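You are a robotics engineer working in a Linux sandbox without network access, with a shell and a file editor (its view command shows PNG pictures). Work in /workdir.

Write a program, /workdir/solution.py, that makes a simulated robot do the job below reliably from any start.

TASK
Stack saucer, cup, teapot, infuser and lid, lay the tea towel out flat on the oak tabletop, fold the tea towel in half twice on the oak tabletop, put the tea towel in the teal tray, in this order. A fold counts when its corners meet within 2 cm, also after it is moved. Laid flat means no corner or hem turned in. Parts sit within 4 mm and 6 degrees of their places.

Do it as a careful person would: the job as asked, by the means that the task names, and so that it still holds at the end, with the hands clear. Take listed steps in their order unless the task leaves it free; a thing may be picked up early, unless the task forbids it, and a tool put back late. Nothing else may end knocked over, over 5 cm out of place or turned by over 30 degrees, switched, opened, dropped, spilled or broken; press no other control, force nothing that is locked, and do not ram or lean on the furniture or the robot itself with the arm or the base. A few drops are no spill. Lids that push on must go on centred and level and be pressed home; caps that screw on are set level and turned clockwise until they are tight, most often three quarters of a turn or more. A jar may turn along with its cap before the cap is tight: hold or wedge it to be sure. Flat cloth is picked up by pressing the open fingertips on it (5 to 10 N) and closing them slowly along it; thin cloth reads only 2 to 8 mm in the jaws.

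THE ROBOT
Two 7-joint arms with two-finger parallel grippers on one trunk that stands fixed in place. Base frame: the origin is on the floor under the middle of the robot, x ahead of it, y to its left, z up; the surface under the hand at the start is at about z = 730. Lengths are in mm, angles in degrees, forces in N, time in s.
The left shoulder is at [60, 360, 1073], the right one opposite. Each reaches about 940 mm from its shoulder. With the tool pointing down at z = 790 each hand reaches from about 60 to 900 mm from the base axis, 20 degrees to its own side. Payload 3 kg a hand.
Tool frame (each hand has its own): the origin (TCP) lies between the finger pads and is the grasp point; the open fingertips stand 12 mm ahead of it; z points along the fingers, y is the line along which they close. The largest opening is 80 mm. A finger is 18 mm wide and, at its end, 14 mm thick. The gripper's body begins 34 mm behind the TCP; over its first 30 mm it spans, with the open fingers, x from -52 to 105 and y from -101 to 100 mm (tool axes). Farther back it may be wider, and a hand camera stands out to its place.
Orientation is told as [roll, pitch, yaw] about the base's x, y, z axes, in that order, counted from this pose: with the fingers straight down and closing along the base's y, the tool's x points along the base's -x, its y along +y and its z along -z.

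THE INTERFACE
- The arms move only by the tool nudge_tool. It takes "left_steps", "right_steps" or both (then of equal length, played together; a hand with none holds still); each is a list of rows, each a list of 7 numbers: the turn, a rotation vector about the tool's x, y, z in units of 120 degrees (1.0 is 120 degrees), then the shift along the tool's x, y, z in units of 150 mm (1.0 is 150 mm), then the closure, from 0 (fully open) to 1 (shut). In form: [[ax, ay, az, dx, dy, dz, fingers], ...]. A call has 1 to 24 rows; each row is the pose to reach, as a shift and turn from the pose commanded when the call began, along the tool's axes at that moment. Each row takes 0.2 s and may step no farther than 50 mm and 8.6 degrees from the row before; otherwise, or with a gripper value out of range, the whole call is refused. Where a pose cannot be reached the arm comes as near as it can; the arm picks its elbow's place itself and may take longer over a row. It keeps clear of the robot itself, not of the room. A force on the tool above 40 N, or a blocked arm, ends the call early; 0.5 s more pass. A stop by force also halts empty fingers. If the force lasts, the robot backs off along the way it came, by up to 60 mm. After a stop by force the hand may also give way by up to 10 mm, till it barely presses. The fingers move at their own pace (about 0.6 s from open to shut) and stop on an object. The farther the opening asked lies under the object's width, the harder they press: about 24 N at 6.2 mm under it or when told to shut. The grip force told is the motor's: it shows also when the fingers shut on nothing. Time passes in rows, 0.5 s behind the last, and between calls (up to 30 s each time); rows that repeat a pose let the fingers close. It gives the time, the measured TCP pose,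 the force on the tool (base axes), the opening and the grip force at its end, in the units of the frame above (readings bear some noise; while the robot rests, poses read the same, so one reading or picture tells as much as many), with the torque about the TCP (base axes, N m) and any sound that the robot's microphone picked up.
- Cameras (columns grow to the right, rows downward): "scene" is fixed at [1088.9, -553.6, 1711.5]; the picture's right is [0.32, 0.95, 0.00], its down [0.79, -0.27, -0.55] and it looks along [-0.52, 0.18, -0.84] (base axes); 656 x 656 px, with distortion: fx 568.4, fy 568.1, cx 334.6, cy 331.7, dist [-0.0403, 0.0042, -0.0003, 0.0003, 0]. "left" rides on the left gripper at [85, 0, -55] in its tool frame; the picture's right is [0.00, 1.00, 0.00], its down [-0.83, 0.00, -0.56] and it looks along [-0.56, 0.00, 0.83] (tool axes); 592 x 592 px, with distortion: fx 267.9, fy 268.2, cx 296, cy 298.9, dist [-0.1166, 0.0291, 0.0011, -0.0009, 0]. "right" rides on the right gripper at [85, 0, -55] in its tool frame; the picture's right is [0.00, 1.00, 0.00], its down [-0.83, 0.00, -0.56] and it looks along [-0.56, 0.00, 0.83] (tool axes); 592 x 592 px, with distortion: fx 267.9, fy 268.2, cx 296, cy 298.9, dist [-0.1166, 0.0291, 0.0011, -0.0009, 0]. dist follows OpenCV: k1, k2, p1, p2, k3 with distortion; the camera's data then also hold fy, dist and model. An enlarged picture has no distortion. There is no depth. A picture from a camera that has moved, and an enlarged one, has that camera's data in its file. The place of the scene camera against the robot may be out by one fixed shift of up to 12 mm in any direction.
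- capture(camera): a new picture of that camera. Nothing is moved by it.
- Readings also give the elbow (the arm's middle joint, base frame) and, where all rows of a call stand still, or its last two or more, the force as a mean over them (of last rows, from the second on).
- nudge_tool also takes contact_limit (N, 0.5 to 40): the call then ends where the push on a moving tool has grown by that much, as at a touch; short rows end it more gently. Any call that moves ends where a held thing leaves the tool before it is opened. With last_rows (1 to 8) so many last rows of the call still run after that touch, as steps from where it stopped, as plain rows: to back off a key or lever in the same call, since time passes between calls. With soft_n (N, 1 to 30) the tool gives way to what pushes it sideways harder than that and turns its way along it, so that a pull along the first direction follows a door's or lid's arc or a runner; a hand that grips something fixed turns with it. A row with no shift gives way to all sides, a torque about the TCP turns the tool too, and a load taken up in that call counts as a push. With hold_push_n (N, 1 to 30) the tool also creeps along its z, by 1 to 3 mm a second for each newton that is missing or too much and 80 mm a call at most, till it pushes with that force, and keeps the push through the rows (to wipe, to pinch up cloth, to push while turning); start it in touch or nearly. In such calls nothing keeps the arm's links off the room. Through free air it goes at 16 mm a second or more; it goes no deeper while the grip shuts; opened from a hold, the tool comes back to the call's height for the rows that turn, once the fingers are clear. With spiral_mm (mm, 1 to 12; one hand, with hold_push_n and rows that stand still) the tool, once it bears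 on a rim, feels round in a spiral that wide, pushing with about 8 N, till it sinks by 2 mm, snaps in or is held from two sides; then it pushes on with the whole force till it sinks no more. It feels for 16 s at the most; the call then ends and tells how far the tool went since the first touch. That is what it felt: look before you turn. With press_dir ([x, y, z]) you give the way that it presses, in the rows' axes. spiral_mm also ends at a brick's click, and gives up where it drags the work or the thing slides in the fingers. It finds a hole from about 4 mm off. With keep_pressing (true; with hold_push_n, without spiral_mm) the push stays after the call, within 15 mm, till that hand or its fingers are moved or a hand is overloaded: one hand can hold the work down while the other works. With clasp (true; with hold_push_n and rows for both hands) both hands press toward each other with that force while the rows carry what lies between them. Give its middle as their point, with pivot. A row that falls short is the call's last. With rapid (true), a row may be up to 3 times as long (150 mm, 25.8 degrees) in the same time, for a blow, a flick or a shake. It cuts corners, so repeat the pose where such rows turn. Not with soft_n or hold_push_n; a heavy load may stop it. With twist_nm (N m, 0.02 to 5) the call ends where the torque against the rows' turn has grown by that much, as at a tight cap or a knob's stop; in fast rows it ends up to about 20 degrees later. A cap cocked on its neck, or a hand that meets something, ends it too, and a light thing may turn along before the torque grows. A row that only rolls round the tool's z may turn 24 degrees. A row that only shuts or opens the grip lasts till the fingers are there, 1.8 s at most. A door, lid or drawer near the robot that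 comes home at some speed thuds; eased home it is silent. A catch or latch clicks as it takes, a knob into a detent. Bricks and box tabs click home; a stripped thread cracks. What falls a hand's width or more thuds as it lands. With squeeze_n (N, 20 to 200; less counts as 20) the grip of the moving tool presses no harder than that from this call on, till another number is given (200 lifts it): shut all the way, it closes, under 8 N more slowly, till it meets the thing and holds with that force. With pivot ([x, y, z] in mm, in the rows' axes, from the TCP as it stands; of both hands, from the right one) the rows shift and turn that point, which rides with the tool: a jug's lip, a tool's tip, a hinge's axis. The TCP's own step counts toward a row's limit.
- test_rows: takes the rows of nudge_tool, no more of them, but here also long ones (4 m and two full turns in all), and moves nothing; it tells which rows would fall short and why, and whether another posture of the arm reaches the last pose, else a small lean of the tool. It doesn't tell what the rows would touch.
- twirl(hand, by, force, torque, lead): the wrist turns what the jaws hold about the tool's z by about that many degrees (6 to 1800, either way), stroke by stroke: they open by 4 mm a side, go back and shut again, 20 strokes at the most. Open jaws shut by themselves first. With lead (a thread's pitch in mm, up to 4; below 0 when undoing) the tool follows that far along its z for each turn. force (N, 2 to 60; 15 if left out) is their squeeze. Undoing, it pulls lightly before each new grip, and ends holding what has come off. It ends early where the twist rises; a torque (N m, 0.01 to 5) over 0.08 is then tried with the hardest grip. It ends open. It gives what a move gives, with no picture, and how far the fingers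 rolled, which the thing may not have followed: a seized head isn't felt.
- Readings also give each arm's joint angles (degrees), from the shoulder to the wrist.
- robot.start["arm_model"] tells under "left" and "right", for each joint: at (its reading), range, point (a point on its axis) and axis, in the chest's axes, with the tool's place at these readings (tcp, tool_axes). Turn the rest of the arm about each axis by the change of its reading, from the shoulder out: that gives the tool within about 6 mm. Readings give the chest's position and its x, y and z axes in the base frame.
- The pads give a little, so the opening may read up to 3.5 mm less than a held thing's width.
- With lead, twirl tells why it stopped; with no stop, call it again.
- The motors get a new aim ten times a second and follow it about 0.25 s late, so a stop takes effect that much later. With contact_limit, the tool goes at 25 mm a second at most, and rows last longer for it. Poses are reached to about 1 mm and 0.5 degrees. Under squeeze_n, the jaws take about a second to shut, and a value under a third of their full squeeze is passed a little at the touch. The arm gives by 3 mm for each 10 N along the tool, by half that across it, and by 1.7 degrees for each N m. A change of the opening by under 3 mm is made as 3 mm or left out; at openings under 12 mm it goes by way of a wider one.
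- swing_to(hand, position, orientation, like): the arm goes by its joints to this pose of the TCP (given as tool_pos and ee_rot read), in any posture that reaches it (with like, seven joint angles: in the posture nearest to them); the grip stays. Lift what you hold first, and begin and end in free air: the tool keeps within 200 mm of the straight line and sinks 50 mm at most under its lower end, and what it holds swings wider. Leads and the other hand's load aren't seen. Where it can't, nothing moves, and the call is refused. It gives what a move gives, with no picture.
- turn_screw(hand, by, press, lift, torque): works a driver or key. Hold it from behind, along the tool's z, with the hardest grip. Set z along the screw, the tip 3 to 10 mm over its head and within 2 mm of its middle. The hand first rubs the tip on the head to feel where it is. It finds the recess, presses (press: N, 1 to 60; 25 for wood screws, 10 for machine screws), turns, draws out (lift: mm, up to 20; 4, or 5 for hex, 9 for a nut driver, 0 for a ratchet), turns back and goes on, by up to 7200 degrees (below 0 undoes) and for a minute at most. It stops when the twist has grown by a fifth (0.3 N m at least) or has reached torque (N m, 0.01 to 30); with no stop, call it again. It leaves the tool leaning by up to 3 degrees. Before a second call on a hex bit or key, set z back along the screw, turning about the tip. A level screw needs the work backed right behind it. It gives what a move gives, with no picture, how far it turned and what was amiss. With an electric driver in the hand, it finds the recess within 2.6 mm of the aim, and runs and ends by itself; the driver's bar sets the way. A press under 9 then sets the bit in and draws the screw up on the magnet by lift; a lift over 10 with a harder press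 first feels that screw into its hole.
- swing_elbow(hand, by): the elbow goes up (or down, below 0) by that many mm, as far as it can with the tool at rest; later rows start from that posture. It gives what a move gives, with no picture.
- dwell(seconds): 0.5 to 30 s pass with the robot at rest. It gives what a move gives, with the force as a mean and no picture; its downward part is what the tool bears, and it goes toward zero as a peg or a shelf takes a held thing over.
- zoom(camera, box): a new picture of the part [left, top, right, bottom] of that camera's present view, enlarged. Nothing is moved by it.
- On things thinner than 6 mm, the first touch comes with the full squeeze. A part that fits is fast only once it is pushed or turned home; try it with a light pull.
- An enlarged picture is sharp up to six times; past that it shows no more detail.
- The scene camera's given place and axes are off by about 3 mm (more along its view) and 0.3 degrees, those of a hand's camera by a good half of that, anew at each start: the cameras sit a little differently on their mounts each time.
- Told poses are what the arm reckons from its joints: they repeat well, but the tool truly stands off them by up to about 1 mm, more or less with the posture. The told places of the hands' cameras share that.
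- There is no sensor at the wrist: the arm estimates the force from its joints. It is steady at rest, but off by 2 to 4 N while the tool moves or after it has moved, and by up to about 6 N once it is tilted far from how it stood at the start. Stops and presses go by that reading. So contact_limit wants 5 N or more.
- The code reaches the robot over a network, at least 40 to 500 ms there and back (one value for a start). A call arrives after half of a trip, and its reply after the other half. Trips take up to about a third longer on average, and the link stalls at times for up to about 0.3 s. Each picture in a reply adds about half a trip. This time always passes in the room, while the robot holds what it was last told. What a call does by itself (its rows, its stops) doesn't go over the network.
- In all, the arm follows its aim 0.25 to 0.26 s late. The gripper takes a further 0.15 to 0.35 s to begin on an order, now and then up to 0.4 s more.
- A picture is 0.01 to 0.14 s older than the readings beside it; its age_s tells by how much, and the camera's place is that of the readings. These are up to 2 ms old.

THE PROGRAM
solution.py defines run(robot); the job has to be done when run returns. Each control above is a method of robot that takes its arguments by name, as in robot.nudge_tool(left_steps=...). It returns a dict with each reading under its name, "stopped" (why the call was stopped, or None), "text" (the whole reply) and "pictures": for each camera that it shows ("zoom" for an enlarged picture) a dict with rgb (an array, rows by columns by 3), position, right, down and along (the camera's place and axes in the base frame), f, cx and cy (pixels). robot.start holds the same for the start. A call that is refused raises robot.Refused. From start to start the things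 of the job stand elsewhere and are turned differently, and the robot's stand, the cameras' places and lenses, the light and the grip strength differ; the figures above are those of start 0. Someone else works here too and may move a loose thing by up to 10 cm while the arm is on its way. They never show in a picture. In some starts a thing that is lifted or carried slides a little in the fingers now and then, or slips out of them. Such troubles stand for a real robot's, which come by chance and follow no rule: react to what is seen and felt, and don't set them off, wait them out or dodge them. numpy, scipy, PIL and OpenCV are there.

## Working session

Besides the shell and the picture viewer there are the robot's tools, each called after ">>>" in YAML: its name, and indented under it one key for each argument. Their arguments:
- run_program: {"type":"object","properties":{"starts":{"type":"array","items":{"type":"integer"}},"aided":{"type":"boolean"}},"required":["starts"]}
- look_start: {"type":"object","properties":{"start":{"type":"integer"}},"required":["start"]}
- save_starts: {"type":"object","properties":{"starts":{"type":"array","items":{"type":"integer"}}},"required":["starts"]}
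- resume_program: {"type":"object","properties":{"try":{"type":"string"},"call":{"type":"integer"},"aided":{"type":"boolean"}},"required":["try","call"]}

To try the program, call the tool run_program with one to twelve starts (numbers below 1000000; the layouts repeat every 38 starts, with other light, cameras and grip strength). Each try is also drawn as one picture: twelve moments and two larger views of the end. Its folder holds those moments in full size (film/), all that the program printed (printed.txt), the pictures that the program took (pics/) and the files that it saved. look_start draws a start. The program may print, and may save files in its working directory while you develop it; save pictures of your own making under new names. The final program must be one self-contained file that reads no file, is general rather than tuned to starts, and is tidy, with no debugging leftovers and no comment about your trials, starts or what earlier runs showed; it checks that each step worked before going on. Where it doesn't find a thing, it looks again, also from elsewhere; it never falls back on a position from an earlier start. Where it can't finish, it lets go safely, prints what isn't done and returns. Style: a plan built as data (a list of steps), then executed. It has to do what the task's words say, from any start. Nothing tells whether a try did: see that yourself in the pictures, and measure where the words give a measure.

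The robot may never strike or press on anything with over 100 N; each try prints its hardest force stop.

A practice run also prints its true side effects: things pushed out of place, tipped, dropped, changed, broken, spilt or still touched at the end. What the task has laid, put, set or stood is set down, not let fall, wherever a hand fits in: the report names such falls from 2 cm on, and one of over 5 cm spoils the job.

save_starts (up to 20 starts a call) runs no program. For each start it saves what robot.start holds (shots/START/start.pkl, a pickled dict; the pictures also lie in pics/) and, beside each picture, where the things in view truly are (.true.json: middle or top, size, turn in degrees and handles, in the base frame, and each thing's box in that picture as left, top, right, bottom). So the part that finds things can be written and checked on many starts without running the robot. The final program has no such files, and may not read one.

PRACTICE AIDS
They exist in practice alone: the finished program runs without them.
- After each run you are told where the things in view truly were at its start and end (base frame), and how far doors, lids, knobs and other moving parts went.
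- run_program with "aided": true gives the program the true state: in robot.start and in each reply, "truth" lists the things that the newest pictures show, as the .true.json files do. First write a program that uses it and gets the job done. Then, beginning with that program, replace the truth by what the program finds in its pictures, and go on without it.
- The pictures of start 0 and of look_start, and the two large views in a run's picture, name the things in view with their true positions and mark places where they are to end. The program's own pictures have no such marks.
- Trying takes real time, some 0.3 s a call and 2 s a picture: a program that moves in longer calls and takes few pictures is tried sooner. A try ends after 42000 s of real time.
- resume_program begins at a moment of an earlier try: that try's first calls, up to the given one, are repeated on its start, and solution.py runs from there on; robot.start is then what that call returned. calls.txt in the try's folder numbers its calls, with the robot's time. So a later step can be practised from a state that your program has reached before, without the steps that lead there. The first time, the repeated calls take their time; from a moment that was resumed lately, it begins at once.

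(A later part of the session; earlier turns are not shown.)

```bash
cd /workdir; cat dev/core.py dev/job.py
```

```text
import re
import time
from contextlib import suppress
from dataclasses import dataclass, replace
from functools import partial
from itertools import combinations, product

import cv2
import numpy as np
from scipy import ndimage, optimize
from scipy.spatial.transform import Rotation

HANDS = ("left", "right")
TABLE_Z = 730.0
UP = np.array([0.0, 0.0, 1.0])
TOOL_DOWN = np.diag([-1.0, 1.0, -1.0])
SHOULDER = {"left": np.array([60.0, 360.0, 1073.0]), "right": np.array([60.0, -360.0, 1073.0])}
CAMERA_AT = np.array([85.0, 0.0, -55.0])
CAMERA_AXES = np.array([[0.0, 1.0, 0.0], [-0.8281, 0.0, -0.5606], [-0.5606, 0.0, 0.8281]])
TIP = 12.0
OPEN = 80.0
HAND_BODY = np.array([(x, y, z) for x in (-35, 35) for y in (-101, -50, 0, 50, 101) for z in (-34, -100)]
                     + [(x, y, z) for x in (-52, 70, 105) for y in (-22, 22) for z in (-34, -85)]
                     + [(55 * np.cos(a), 55 * np.sin(a), z) for a in np.arange(8) * np.pi / 4 for z in (-140, -210)])
BALLS = np.array([50.0, 50.0, 42.0, 55.0, 62.0, 65.0, 60.0, 60.0, 65.0, 70.0, 105.0])
WRIST, ELBOW = 5, 8
LEANS = np.array(sorted(np.arange(-36.0, 66.0, 4.0), key=abs))
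EASY_POSTURE = [-30.0, -42.0, -20.0, 148.0, -14.0, 70.0, 12.0]
IMPOSSIBLE = 1e4


# ---------------------------------------------------------------- geometry

def norm(v):
    return np.linalg.norm(v, axis=-1)


def unit(v):
    v = np.asarray(v, float)
    return v / np.maximum(norm(v), 1e-9)[..., None]


def wrap(angle, period=360.0):
    return (angle + period / 2) % period - period / 2


def heading(v):
    return np.degrees(np.arctan2(v[..., 1], v[..., 0]))


def bearing(angle):
    angle = np.radians(angle)
    return np.stack([np.cos(angle), np.sin(angle), 0.0 * angle], -1)


def lacking(value, wanted, scale=10.0):
    """A cost that grows as a value falls short of what is wanted."""
    return (np.maximum(wanted - value, 0.0) / scale) ** 2


def ramp(x, low, high):
    return np.clip((x - low) / (high - low), 0.0, 1.0)


def at_height(p, z):
    return np.asarray(p, float) * [1.0, 1.0, 0.0] + UP * z


def turn(axis, angle):
    x, y, z = unit(axis)
    cross = np.array([[0.0, -z, y], [z, 0.0, -x], [-y, x, 0.0]])
    return np.eye(3) + np.sin(np.radians(angle)) * cross + (1 - np.cos(np.radians(angle))) * cross @ cross


def tipped(axis):
    """The shortest turn that takes the vertical to this axis."""
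    return turn((-axis[1], axis[0], 0.0), np.degrees(np.arccos(np.clip(axis[2], -1, 1))))


def angle_between(a, b):
    return float(np.degrees(Rotation.from_matrix(a.T @ b).magnitude()))


def tool_axes(yaw, lean=0.0, toward=None):
    """Fingers down at this yaw, then leant so that they point toward the given heading."""
    toward = yaw if toward is None else toward
    return turn(bearing(toward - 90), lean) @ turn(UP, yaw) @ TOOL_DOWN


def yaw_of(axes):
    """The yaw that tool_axes was given for these axes."""
    return heading(tipped(-axes[:, 2]).T @ axes[:, 1]) - 90.0


def other(hand):
    return "left" if hand == "right" else "right"


def azimuth(hand, p):
    return heading(p - SHOULDER[hand])


def wrist_roll(hand, p, yaw):
    """How far the last joint stands from the middle of its range at this yaw (it ends at 164)."""
    return wrap(yaw - azimuth(hand, p) - (45.0 if hand == "right" else -45.0))


def wrist_centre(hand, p, pointing):
    """Where the arm's wrist is when the fingers point this way at p."""
    forearm = unit(bearing(azimuth(hand, p - 207.0 * pointing)) - 0.3 * UP)
    return p - 207.0 * pointing - 88.0 * unit(forearm - pointing * np.sum(forearm * pointing, -1, keepdims=True))


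def spare_reach(hand, p, pointing=-UP):
    """How far the arm is from being fully stretched or fully bent."""
    distance = norm(wrist_centre(hand, p, pointing) - SHOULDER[hand])
    return np.minimum(distance - 228.0, 712.0 - distance)


def strain(hand, p, axes):
    """A cost that grows as a pose nears the limits of the arm and is huge beyond them."""
    spare = (spare_reach(hand, p, axes[:, 2]) / 40.0, (160.0 - abs(wrist_roll(hand, p, yaw_of(axes)))) / 30.0)
    return sum(30.0 * lacking(x, 1.0, 1.0) + (x < 0) * IMPOSSIBLE for x in spare)


def pointing_for_reach(hand, p, aside=0.0):
    """The way the tool points at p with the least lean along the arm, and whether it reaches at all."""
    p, leans = p[..., None, :], np.radians(LEANS)[:, None]
    pointings = unit(bearing(azimuth(hand, p)) * np.sin(leans) - UP * np.cos(leans) + (aside * np.ones(3))[..., None, :])
    spare = np.minimum(spare_reach(hand, p, pointings), 10.0)
    return np.take_along_axis(pointings, np.argmax(spare, -1)[..., None, None], -2)[..., 0, :], spare.max(-1) > 5.0


def leant_for_reach(hand, p, yaw, aside=0.0):
    return tipped(-pointing_for_reach(hand, p, aside)[0]) @ tool_axes(yaw)


def tool_sides(pointing, yaw):
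    """The ways from a tool's axis to its camera and along which it closes."""
    across = unit(np.cross(bearing(yaw), pointing))
    return np.cross(across, pointing), across


def arm_balls(hand, p, pointing, yaw):
    """The middles of balls, with the radii BALLS, that cover the arm from the gripper to the shoulder.

    The wrist's housing stands out to the arm's left.
    """
    shoulder, wrist = SHOULDER[hand], wrist_centre(hand, p, pointing)
    outward, distance = unit(wrist - shoulder), np.clip(norm(wrist - shoulder), 100.0, 718.0)[..., None]
    along = (326.0 ** 2 - 393.0 ** 2 + distance ** 2) / (2 * distance)
    elbow = shoulder + outward * along + unit(UP - outward * outward[..., 2:]) * np.sqrt(326.0 ** 2 - along ** 2)
    body, (camera, across) = p - 66.0 * pointing, tool_sides(pointing, yaw)
    forearm = np.linspace(wrist + 25.0 * unit(np.cross(UP, outward)), elbow, 4)
    return np.stack(np.broadcast_arrays(body - 62.0 * across, body + 62.0 * across, body + 70.0 * camera, p - 130.0 * pointing,
                                        p - 207.0 * pointing, *forearm, (elbow + shoulder) / 2, shoulder), -2)


def wrist_bend(hand, balls):
    """How far the tool is bent down from the forearm's axis. Bent up, the wrist may flip over on its way back."""
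    outward = bearing(azimuth(hand, balls[..., 3, :]))
    forearm, tool = (np.degrees(np.arctan2(np.sum(v * outward, -1), -v[..., 2]))
                     for v in (balls[..., WRIST, :] - balls[..., ELBOW, :], balls[..., 3, :] - balls[..., 4, :]))
    return forearm - tool - 12.0


def chatter_cost(hand, p, pointing=-UP):
    """With its wrist close to the shoulder, an arm is folded up and chatters as it presses."""
    distance = norm((p - 207.0 * pointing - SHOULDER[hand])[..., :2])
    return 60.0 * ramp(485.0 - distance, 0.0, 40.0) + lacking(distance, 450.0, 6.0) + (distance < 375.0) * IMPOSSIBLE


def posed_balls(hand, p, axes):
    return arm_balls(hand, p, axes[:, 2], yaw_of(axes))


def arm_gap(first, second):
    """How far the balls of two arms stay apart; a single point stands for a shoulder."""
    radii = BALLS[:, None] + BALLS[-second.shape[-2]:]
    return (norm(first[..., :, None, :] - second[..., None, :, :]) - radii).min((-1, -2))


def crowding(first, second):
    """A cost that grows as the two arms near each other."""
    gap = arm_gap(first, second)
    return lacking(gap, 100.0, 12.0) + lacking(gap, 40.0, 3.0) + (gap < 5.0) * IMPOSSIBLE


def column_cost(balls):
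    """A cost that grows as a hand nears the columns that the arms stand on."""
    hand = balls[..., :5, :]
    room = np.min([norm((hand - top)[..., :2]) - BALLS[:5] for top in SHOULDER.values()], 0)
    return lacking(np.maximum(room, hand[..., 2] - 1050.0).min(-1), 125.0, 3.0)


def hand_points(p, axes, gap):
    """Points on the outside of the fingers, the gripper, its camera and the wrist."""
    fingers = [(x, side * (gap / 2 + y), z) for x in (-9, 9) for side in (-1, 1)
               for y, z in ((0, TIP), (14, TIP), (22, -15))]
    return p + np.vstack([fingers, HAND_BODY]) @ axes.T


# ---------------------------------------------------------------- cameras

class View:
    """A picture with its camera model. A hand's camera is given the opening of its fingers.

    tones holds redness, yellowness and brightness, all logarithmic so that shade changes only the last.
    """

    def __init__(self, picture, gap=None):
        self.rgb = np.asarray(picture["rgb"])
        self.origin = np.asarray(picture["position"], float)
        self.axes = np.array([picture["right"], picture["down"], picture["along"]], float)
        self.focal = np.array([picture["f"], picture.get("fy") or picture["f"]], float)
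        self.centre = np.array([picture["cx"], picture["cy"]], float)
        dist = picture.get("dist")
        self.dist = np.zeros(5) if dist is None else np.asarray(dist, float)
        self.gap = gap
        r, g, b = np.moveaxis(np.log(cv2.GaussianBlur(self.rgb.astype(np.float32), (0, 0), 0.7) + 4.0), -1, 0)
        self.tones = np.stack([r - g, g - b, (r + g + b) / 3], -1)

    def distort(self, xy):
        k1, k2, p1, p2, k3 = self.dist
        x, y = xy[..., 0], xy[..., 1]
        r2 = np.minimum(x * x + y * y, 6.0)
        k = 1 + r2 * (k1 + r2 * (k2 + r2 * k3))
        return np.stack([x * k + 2 * p1 * x * y + p2 * (r2 + 2 * x * x),
                         y * k + p1 * (r2 + 2 * y * y) + 2 * p2 * x * y], -1)

    def slopes(self, points):
        local = (np.asarray(points, float) - self.origin) @ self.axes.T
        return local[..., :2] / np.maximum(local[..., 2:], 1e-3)

    def project(self, points):
        return self.distort(self.slopes(points)) * self.focal + self.centre

    def sample(self, image, points):
        """The image's values at these points, and which of them lie in the picture clear of the hand."""
        xy = self.slopes(points)
        pixels = self.distort(xy) * self.focal + self.centre
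        seen = np.all((pixels >= 1) & (pixels <= np.array(self.rgb.shape[1::-1]) - 2), -1)
        if self.gap is not None:
            across, down = np.abs(xy[..., 0]), xy[..., 1]
            beside = across * (100.0 - 45.0 * np.clip(down - 0.3, 0, 1)) - self.gap / 2
            seen &= (down < 0.2) | ((down < 0.72) & ((beside < -3.0) | (beside > 22.0 + 45.0 * (down - 0.2))))
        flat = np.clip(pixels, -9, 9999).reshape(-1, 2).astype(np.float32)
        padded = np.resize(flat, (len(flat) // 1024 + 1, 1024, 2))
        values = cv2.remap(image, padded, None, cv2.INTER_LINEAR, borderMode=cv2.BORDER_REPLICATE)
        return values.reshape(-1, *image.shape[2:])[:len(flat)].reshape(seen.shape + image.shape[2:]), seen


# ---------------------------------------------------------------- motion

class Rig:
    """The robot, driven by absolute poses in the base frame."""

    def __init__(self, robot):
        self.robot = robot
        self.reading = robot.start
        self.aim = {hand: self.pose(hand) for hand in HANDS}
        self.gap = {hand: self.width(hand) if self.width(hand) > 10 else 0.0 for hand in HANDS}
        self.cast = {}

    def call(self, control, **arguments):
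        reply = getattr(self.robot, control)(**arguments)
        if "left_tool_pos" in reply:
            self.reading = reply
        return reply

    def pose(self, hand):
        rotation = Rotation.from_euler("xyz", self.reading[hand + "_ee_rot"], degrees=True)
        return np.array(self.reading[hand + "_tool_pos"], float), rotation.as_matrix() @ TOOL_DOWN

    def width(self, hand):
        return float(self.reading[hand + "_width"])

    def force(self, hand):
        return np.array(self.reading.get(hand + "_mean force", self.reading[hand + "_wrist_force"]), float)

    def view(self, camera, picture):
        view = View(picture, self.width(camera) if camera in HANDS else None)
        view.tones -= self.cast.get(camera, 0.0)
        return view

    def capture(self, camera):
        return self.view(camera, self.call("capture", camera=camera)["pictures"][camera])

    def zoom(self, hand, point, radius):
        """An enlarged picture of the hand's camera that shows so many mm round a point."""
        p, axes = self.pose(hand)
        lens = View(self.robot.start["pictures"][hand])
        local = CAMERA_AXES @ (axes.T @ (point - p) - CAMERA_AT)
        half = float(np.clip(lens.focal[0] * radius * norm(local) / local[2] ** 2, 50, 290))
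        middle = np.clip(lens.distort(local[:2] / local[2]) * lens.focal + lens.centre, half, lens.rgb.shape[0] - half)
        box = [int(x) for x in (*(middle - half), *(middle + half))]
        return self.view(hand, self.call("zoom", camera=hand, box=box)["pictures"]["zoom"])

    def samples(self, legs, step, swing):
        """Cuts legs ({hand: (position, axes, gap)}, None = as before) into rows that the arms may take."""
        hands = [hand for hand in HANDS if any(hand in leg for leg in legs)]
        now = {hand: (*self.aim[hand], self.gap[hand]) for hand in hands}
        rows = []
        for leg in legs:
            goal = {}
            for hand in hands:
                wanted = tuple(leg.get(hand, ())) + (None,) * 3
                goal[hand] = tuple(old if new is None else new for old, new in zip(now[hand], wanted))
            count = leg.get("rows", 1)
            for hand in hands:
                count = max(count, norm(goal[hand][0] - now[hand][0]) / step,
                            angle_between(now[hand][1], goal[hand][1]) / swing)
            count = int(np.ceil(count - 0.01))
            for share in np.arange(1, count + 1) / max(count, 1):
                row = {}
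                for hand in hands:
                    (p, axes, gap), (q, goal_axes, goal_gap) = now[hand], goal[hand]
                    spin = Rotation.from_matrix(axes.T @ goal_axes).as_rotvec()
                    row[hand] = (p + (q - p) * share, axes @ Rotation.from_rotvec(spin * share).as_matrix(),
                                 gap + (goal_gap - gap) * share)
                rows.append(row)
            now = goal
        return rows

    def steps(self, hand, rows):
        """A hand's rows as the robot takes them, with turns that go on past half a round."""
        (origin, base), spin, steps = self.aim[hand], np.zeros(3), []
        for p, axes, gap in (row[hand] for row in rows):
            short = Rotation.from_matrix(base.T @ axes).as_rotvec(degrees=True)
            spin = min(short, short - 360.0 * unit(short), key=lambda option: norm(option - spin))
            closure = np.clip(round(1 - gap / OPEN, 6), 0, 1)
            steps.append([float(v) for v in (*spin / 120.0, *base.T @ (p - origin) / 150.0, closure)])
        return steps

    def near(self, row, slack):
        """Whether the hands stand within so many mm of a row's poses, and a third as many degrees."""
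        return all(norm(self.pose(hand)[0] - p) < slack and angle_between(self.pose(hand)[1], axes) < slack / 3.0
                   for hand, (p, axes, _) in row.items())

    def play(self, legs, step=48.0, swing=8.4, persist=0, slack=15.0, **options):
        """Runs the legs and tells whether the hands got to their end.

        A call ends early where soft cloth shifts in the fingers as if it were lost, or where a row falls a little
< truncated lines 344-360 >
...eturn True

    def shortfall(self, legs):
        """How badly the arms would miss these legs: the mm by which one row falls short, thrice unless it is the last."""
        gaps = [arm_gap(*(posed_balls(hand, *row.get(hand, self.aim[hand])[:2]) for hand in HANDS))
                for row in [{}] + self.samples(legs, 60.0, 30.0)]
        if min(gaps) < min(-5.0, gaps[0] - 3.0):
            return np.inf
        rows = self.samples(legs, 1500.0, 200.0)[:24]
        reply = self.call("test_rows", **{hand + "_steps": self.steps(hand, rows) for hand in rows[0]})
        misses = [re.match(r"row (\d+) .*?short by ([\d.]+)", str(reply[key])) for key in reply if "would fall short" in key]
        return sum((float(miss[2]) + 1.0) * (1 if int(miss[1]) == len(rows) else 3) if miss else np.inf for miss in misses)

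    def can(self, legs):
        return self.shortfall(legs) == 0

    def swing(self, hand, p, axes, posture):
        """Goes by the joints to a pose in free air, in the posture nearest to the given one, if there is a way."""
        orientation = Rotation.from_matrix(axes @ TOOL_DOWN).as_euler("xyz", degrees=True)
        try:
            self.call("swing_to", hand=hand, position=p.tolist(), orientation=orientation.tolist(), like=posture)
        except self.robot.Refused:
            return
        self.aim[hand] = self.pose(hand)

    def twisted(self, hand):
        """Whether the upper arm has turned about itself, or would as it passes the vertical, and so wound up the shoulder."""
        _, forward, roll = self.reading[hand + "_joint angles"][:3]
        return abs(roll) > 60.0 or (forward < 0.0 and abs(roll - EASY_POSTURE[2]) > 20.0)

    def unflip(self, hand):
        """Turns a wrist back that has flipped over, rising as it does so."""
        joints, (p, axes) = list(self.reading[hand + "_joint angles"]), self.aim[hand]
        if abs(joints[4]) > 110.0 and joints[5] < 0.0:
            joints[4:6], p = (0.0, 60.0), at_height(p, max(p[2], TABLE_Z + 330.0))
            self.swing(hand, p, leant_for_reach(hand, p, yaw_of(axes)), joints)

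    def raise_elbows(self, *hands):
        """Brings elbows that have drifted sideways back up, where the plans expect them."""
        for hand in hands:
            if norm(self.reading[hand + "_elbow"] - posed_balls(hand, *self.aim[hand])[ELBOW]) > 45.0:
                self.call("swing_elbow", hand=hand, by=120.0)

    def settle(self, *hands):
        """Lets the hands come to rest and counts further steps from where they truly are."""
        self.play([{hand: () for hand in hands}])
        for hand in hands:
            self.aim[hand] = self.pose(hand)

    def route(self, hand, start, goal, gap=None, parts=4):
        """Poses from start to goal that keep off the shoulder and turn the wrist the way its joint allows."""
        ends = [(norm(p[:2] - SHOULDER[hand][:2]), azimuth(hand, p), p[2], wrist_roll(hand, p, yaw_of(axes)),
                 *axes[:, 2]) for p, axes in (start, goal)]
        poses = []
        for radius, angle, z, roll, *pointing in np.linspace(*np.array(ends), parts + 1)[1:-1]:
            p = at_height(SHOULDER[hand] + bearing(angle) * radius, z)
            yaw = roll - wrist_roll(hand, p, 0.0)
            axes = tipped(-unit(pointing)) @ tool_axes(yaw)
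            poses.append((p, axes if spare_reach(hand, p, axes[:, 2]) > 4.0 else leant_for_reach(hand, p, yaw), gap))
        return poses + [(*goal, gap)]

    def move(self, hand, *poses, **options):
        return self.play([{hand: pose} for pose in poses], **options)


# ---------------------------------------------------------------- the workplace

RANKS = np.array([0, 1, 2, 3, 5, 7, 10, 15, 22, 32, 50, 80, 120, 200])


class Failed(Exception):
    """A step did not come out as it should."""


class Stuck(Failed):
    """The arms find no way to go on from where they are."""


class Lost(Failed):
    """A thing is nowhere on the table, so trying again is of no use."""


class Job:
    """The robot together with what it has found out about the table."""

    def __init__(self, robot):
        self.rig = Rig(robot)
        self.table = self.tray = self.tea_tray = None
        self.placings, self.homes, self.under = {}, {}, {}
        self.towel = self.outline = self.crease = None
        self.cornered, self.rounds, self.respread, self.winding = set(), 0, 0, 0.0
        self.failures = []

    def holds(self, hand):
        return self.rig.gap[hand] < 13.0 and self.rig.width(hand) > 0.6

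    def free_hands(self):
        return [hand for hand in HANDS if not self.holds(hand)]

    def posts(self, skip=()):
        """What stands on the table, as upright cylinders: x, y, radius, top."""
        posts = [(0.0, 0.0, 0.0, 0.0)]
        for part, placing in self.placings.items():
            if part not in skip:
                posts.append((*placing.foot[:2], part.radius, placing.foot[2] + part.height))
                posts += [(*(placing.foot + bearing(placing.handle) * r)[:2], 8.0, placing.foot[2] + h + 6.0)
                          for r, h in part.limbs]
        for frame, half, height in ((self.tray, TRAY_HALF, TRAY_RIM), (self.tea_tray, TEA_TRAY_HALF, TEA_TRAY_RIM)):
            if frame:
                rim = frame.grid(*half, half[0] / 8)
                posts += [(*p[:2], 6.0, TABLE_Z + height) for p in (*rim[0], *rim[-1], *rim[:, 0], *rim[:, -1])]
        return np.array(posts)

    def clearance(self, p, axes, gap, posts):
        """How far the hand stays from the posts, from the table and from whatever lies beyond its far edge."""
        points = hand_points(p, axes, gap)
        beside = norm(points[:, None, :2] - posts[:, :2]) - posts[:, 2]
        room = min(np.maximum(beside, points[:, None, 2] - posts[:, 3]).min(),
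                   points[-len(HAND_BODY):, 2].min() - TABLE_Z)
        return min(room, TABLE_HALF[0] - self.table.local(points)[:, 0].max()) if self.table else room

    def pose_cost(self, hand, p, axes, gap, posts):
        """The arm's strain in a pose plus a cost for coming near anything, the other arm included if it is busy."""
        cost = strain(hand, p, axes)
        if cost < IMPOSSIBLE:
            room = self.clearance(p, axes, gap, posts)
            cost += 10.0 * lacking(room, 25.0) + (room < 4.0) * IMPOSSIBLE
            arm = posed_balls(other(hand), *self.rig.aim[other(hand)])
            balls = posed_balls(hand, p, axes)
            cost += crowding(balls, arm if self.holds(other(hand)) else arm[-1:]) + column_cost(balls)
        return cost

    def turn_cost(self, hand, p, axes):
        """A small cost for the turn of the wrist that the way to a pose takes."""
        here, now = self.rig.aim[hand]
        return abs(wrist_roll(hand, p, yaw_of(axes)) - wrist_roll(hand, here, yaw_of(now))) / 30.0

    def way(self, hand, p, axes, gap):
        """The poses of the lowest way to a pose that passes over everything."""
        here, now = self.rig.aim[hand]
        posts = self.posts()
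        for floor in np.arange(TABLE_Z + 60.0, TABLE_Z + 330.0, 40.0):
            start, goal = ((at_height(q, max(q[2], floor)), r) for q, r in ((here, now), (p, axes)))
            poses = self.rig.route(hand, start, goal, gap, 8)
            if all(self.clearance(q, r, OPEN, posts) > 25.0 for q, r, _ in poses):
                break
        return [start, *self.rig.route(hand, start, goal, gap), (p, axes)]

    def legs_to(self, goals):
        """The legs that take empty hands to poses, given as {hand: (position, axes, gap)}."""
        ways = {hand: self.way(hand, *goal) for hand, goal in goals.items()}
        return [dict(zip(ways, poses), rows=0) for poses in zip(*ways.values())] + [{hand: () for hand in goals}]

    def go(self, goals):
        if not self.rig.play(self.legs_to(goals), persist=2):
            raise Stuck("the way of the " + " and the ".join(goals) + " hand was barred")

    def go_to_best(self, options):
        """Takes a hand to the cheapest option (cost, hand, position, axes) that a dry run finds a way to."""
        options = sorted((option for option in options if option[0] < IMPOSSIBLE), key=lambda option: option[0])
        for rank in RANKS[RANKS < len(options)]:
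            _, hand, p, axes = options[rank]
            self.park(other(hand))
            if self.rig.can(self.legs_to({hand: (p, axes, OPEN)})):
                self.go({hand: (p, axes, OPEN)})
                return hand
        raise Failed("no hand gets to where it could look from")

    def park(self, *hands):
        """Takes those of these hands that are free out of the way, and brings an elbow back that has drifted."""
        goals = {}
        for hand in self.free_hands():
            self.rig.unflip(hand)
        for hand in hands:
            angle = 50.0 if hand == "left" else -50.0
            p = at_height(SHOULDER[hand] + bearing(angle) * 350.0, 1090.0)
            if not self.holds(hand) and norm(self.rig.aim[hand][0] - p) > 20.0:
                goals[hand] = (p, tool_axes(angle), OPEN)
        for _ in range(3):
            if not goals or self.rig.can(self.legs_to(goals)):
                break
            self.rig.raise_elbows(*HANDS)
            for hand in self.free_hands():
                self.back_away(hand)
        if goals:
            self.rig.play(self.legs_to(goals), persist=3)
        for hand, (p, axes, _) in goals.items():
            if norm(self.rig.aim[hand][0] - p) > 200.0:
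                raise Stuck("the way of the %s hand was barred" % hand)
            if norm(self.rig.aim[hand][0] - p) > 5.0 or self.rig.twisted(hand):
                self.rig.swing(hand, p, axes, EASY_POSTURE)

    def back_away(self, hand):
        """Moves a hand a little, the way that takes its arm farthest from the other one."""
        rig, posts, options = self.rig, self.posts(), []
        (p, axes), arm = rig.aim[hand], posed_balls(other(hand), *self.rig.aim[other(hand)])
        room = min(self.clearance(p, axes, rig.gap[hand], posts) - 1.0, 20.0)
        for angle, far, up in product(np.arange(0.0, 360.0, 30.0), (70.0, 130.0), (0.0, 60.0, 140.0)):
            q = p + bearing(angle) * far + UP * up
            pose = (q, axes if far < 100.0 else leant_for_reach(hand, q, yaw_of(axes)))
            rows = [row[hand] for row in rig.samples([{hand: pose}], 30.0, 15.0)]
            if all(self.clearance(*row, posts) > room for row in rows):
                options.append((strain(hand, *pose) - np.mean([arm_gap(posed_balls(hand, *row[:2]), arm) for row in rows]), pose))
        options.sort(key=lambda option: option[0])
        for rank in RANKS[RANKS < len(options)]:
            if rig.can([{hand: options[rank][1]}]):
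                rig.move(hand, options[rank][1])
                return

    def look(self, target, distance):
        """A picture of a point from above, by the hand that gets there best."""
        posts, options = self.posts(), []
        for hand, yaw, lean in product(self.free_hands(), np.arange(0.0, 360.0, 20.0), (-17.0, -8.0, 0.0, 10.0, 20.0, 30.0)):
            axes = tool_axes(yaw, lean)
            p = target - axes @ (unit((-0.3, 0.0, 1.0)) * distance + CAMERA_AT)
            cost = self.pose_cost(hand, p, axes, OPEN, posts) + self.turn_cost(hand, p, axes) + (lean + 17.0) / 2
            options.append((cost + norm(p - self.rig.aim[hand][0]) / 60.0, hand, p, axes))
        return self.capture(self.go_to_best(options))

    def hover(self, target, distance, hands=HANDS, last=None):
        """Takes a hand over a point, so that its wrist can turn half round there, to about the yaw last."""
        posts, options = self.posts(), []
        for hand, yaw, lean in product(hands, np.arange(0.0, 360.0, 15.0), (0.0, -12.0, 12.0, -24.0, 24.0)):
            pair = [tool_axes(yaw + half_turn, lean, azimuth(hand, target)) for half_turn in (180.0, 0.0)]
            p = target - pair[0][:, 2] * distance
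            cost = sum(self.pose_cost(hand, p, axes, OPEN, posts) for axes in pair) + abs(lean)
            cost += self.turn_cost(hand, p, pair[0]) + (0.0 if last is None else abs(wrap(yaw - last)) / 10.0)
            options.append((cost + norm(p - self.rig.aim[hand][0]) / 60.0, hand, p, pair[0]))
        return self.go_to_best(options)

    def turn_half_round(self, hand):
        """Two looks half a turn apart cancel how the camera sits on its mount."""
        p, axes = self.rig.aim[hand]
        roll = np.copysign(90.0, wrist_roll(hand, p, yaw_of(axes)))
        self.rig.move(hand, (p, axes @ turn(UP, roll)), (p, axes @ turn(UP, 2 * roll)), (), swing=20.0)

    def capture(self, camera):
        """A picture in white light; a camera's first one of the tabletop tells its colour cast."""
        view = self.rig.capture(camera)
        if self.table and camera not in self.rig.cast:
            cast = colour_cast(view, self.table)
            if cast is not None:
                self.rig.cast[camera] = cast
                view.tones -= cast
        return view


def see_tray(job):
    """Finds the teal tray again, since it may have been moved."""
    views = []
    for place in (job.tray.centre, job.table.at(-60.0, -220.0), job.table.at(60.0, -240.0)):
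        views.append(job.look(place, 400.0))
        tray = find_tray(views, job.table, tealness, TRAY_HALF, TRAY_RIM)
        if tray:
            note('tray seen', tray, job.tray)
            job.tray = tray
            return
    raise Failed("the teal tray was not found")


def survey(job):
    """Finds the table, the trays and the tea things."""
    rig = job.rig
    views = [rig.view(camera, picture) for camera, picture in rig.robot.start["pictures"].items()]
    job.table = job.table or find_table(views)
    if job.table is None:
        job.park(*HANDS)
        views += [rig.capture("scene")] + [job.look(np.array([520.0, y, TABLE_Z]), 420.0) for y in (-250.0, 250.0)]
        job.table = find_table(views)
    if job.table is None:
        raise Failed("the table was not found")
    views = [job.look(job.table.at(-60.0, v), 400.0) for v in (-220.0, 240.0)]
    job.table = find_table(views + [rig.view("scene", rig.robot.start["pictures"]["scene"])]) or job.table
    for u, v in ((40.0, 280.0), (-60.0, 0.0), (-150.0, 300.0), (60.0, -240.0)):
        views.append(job.look(job.table.at(u, v), 370.0))
        job.tray = find_tray(views, job.table, tealness, TRAY_HALF, TRAY_RIM)
        job.tea_tray = find_tray(views, job.table, brownness, TEA_TRAY_HALF, TEA_TRAY_RIM)
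        job.placings = search_parts(views, PARTS, job.table)
        if job.tray and job.tea_tray and len(job.placings) == len(PARTS):
            break
    else:
        raise Failed("a tray or one of the tea things was not found")
    for part in (CUP, TEAPOT):
        job.placings[part].handle = handle_heading(views, part, job.placings[part])
    job.capture("scene")
    job.towel = job.table.at(-60.0, 0.0)
```

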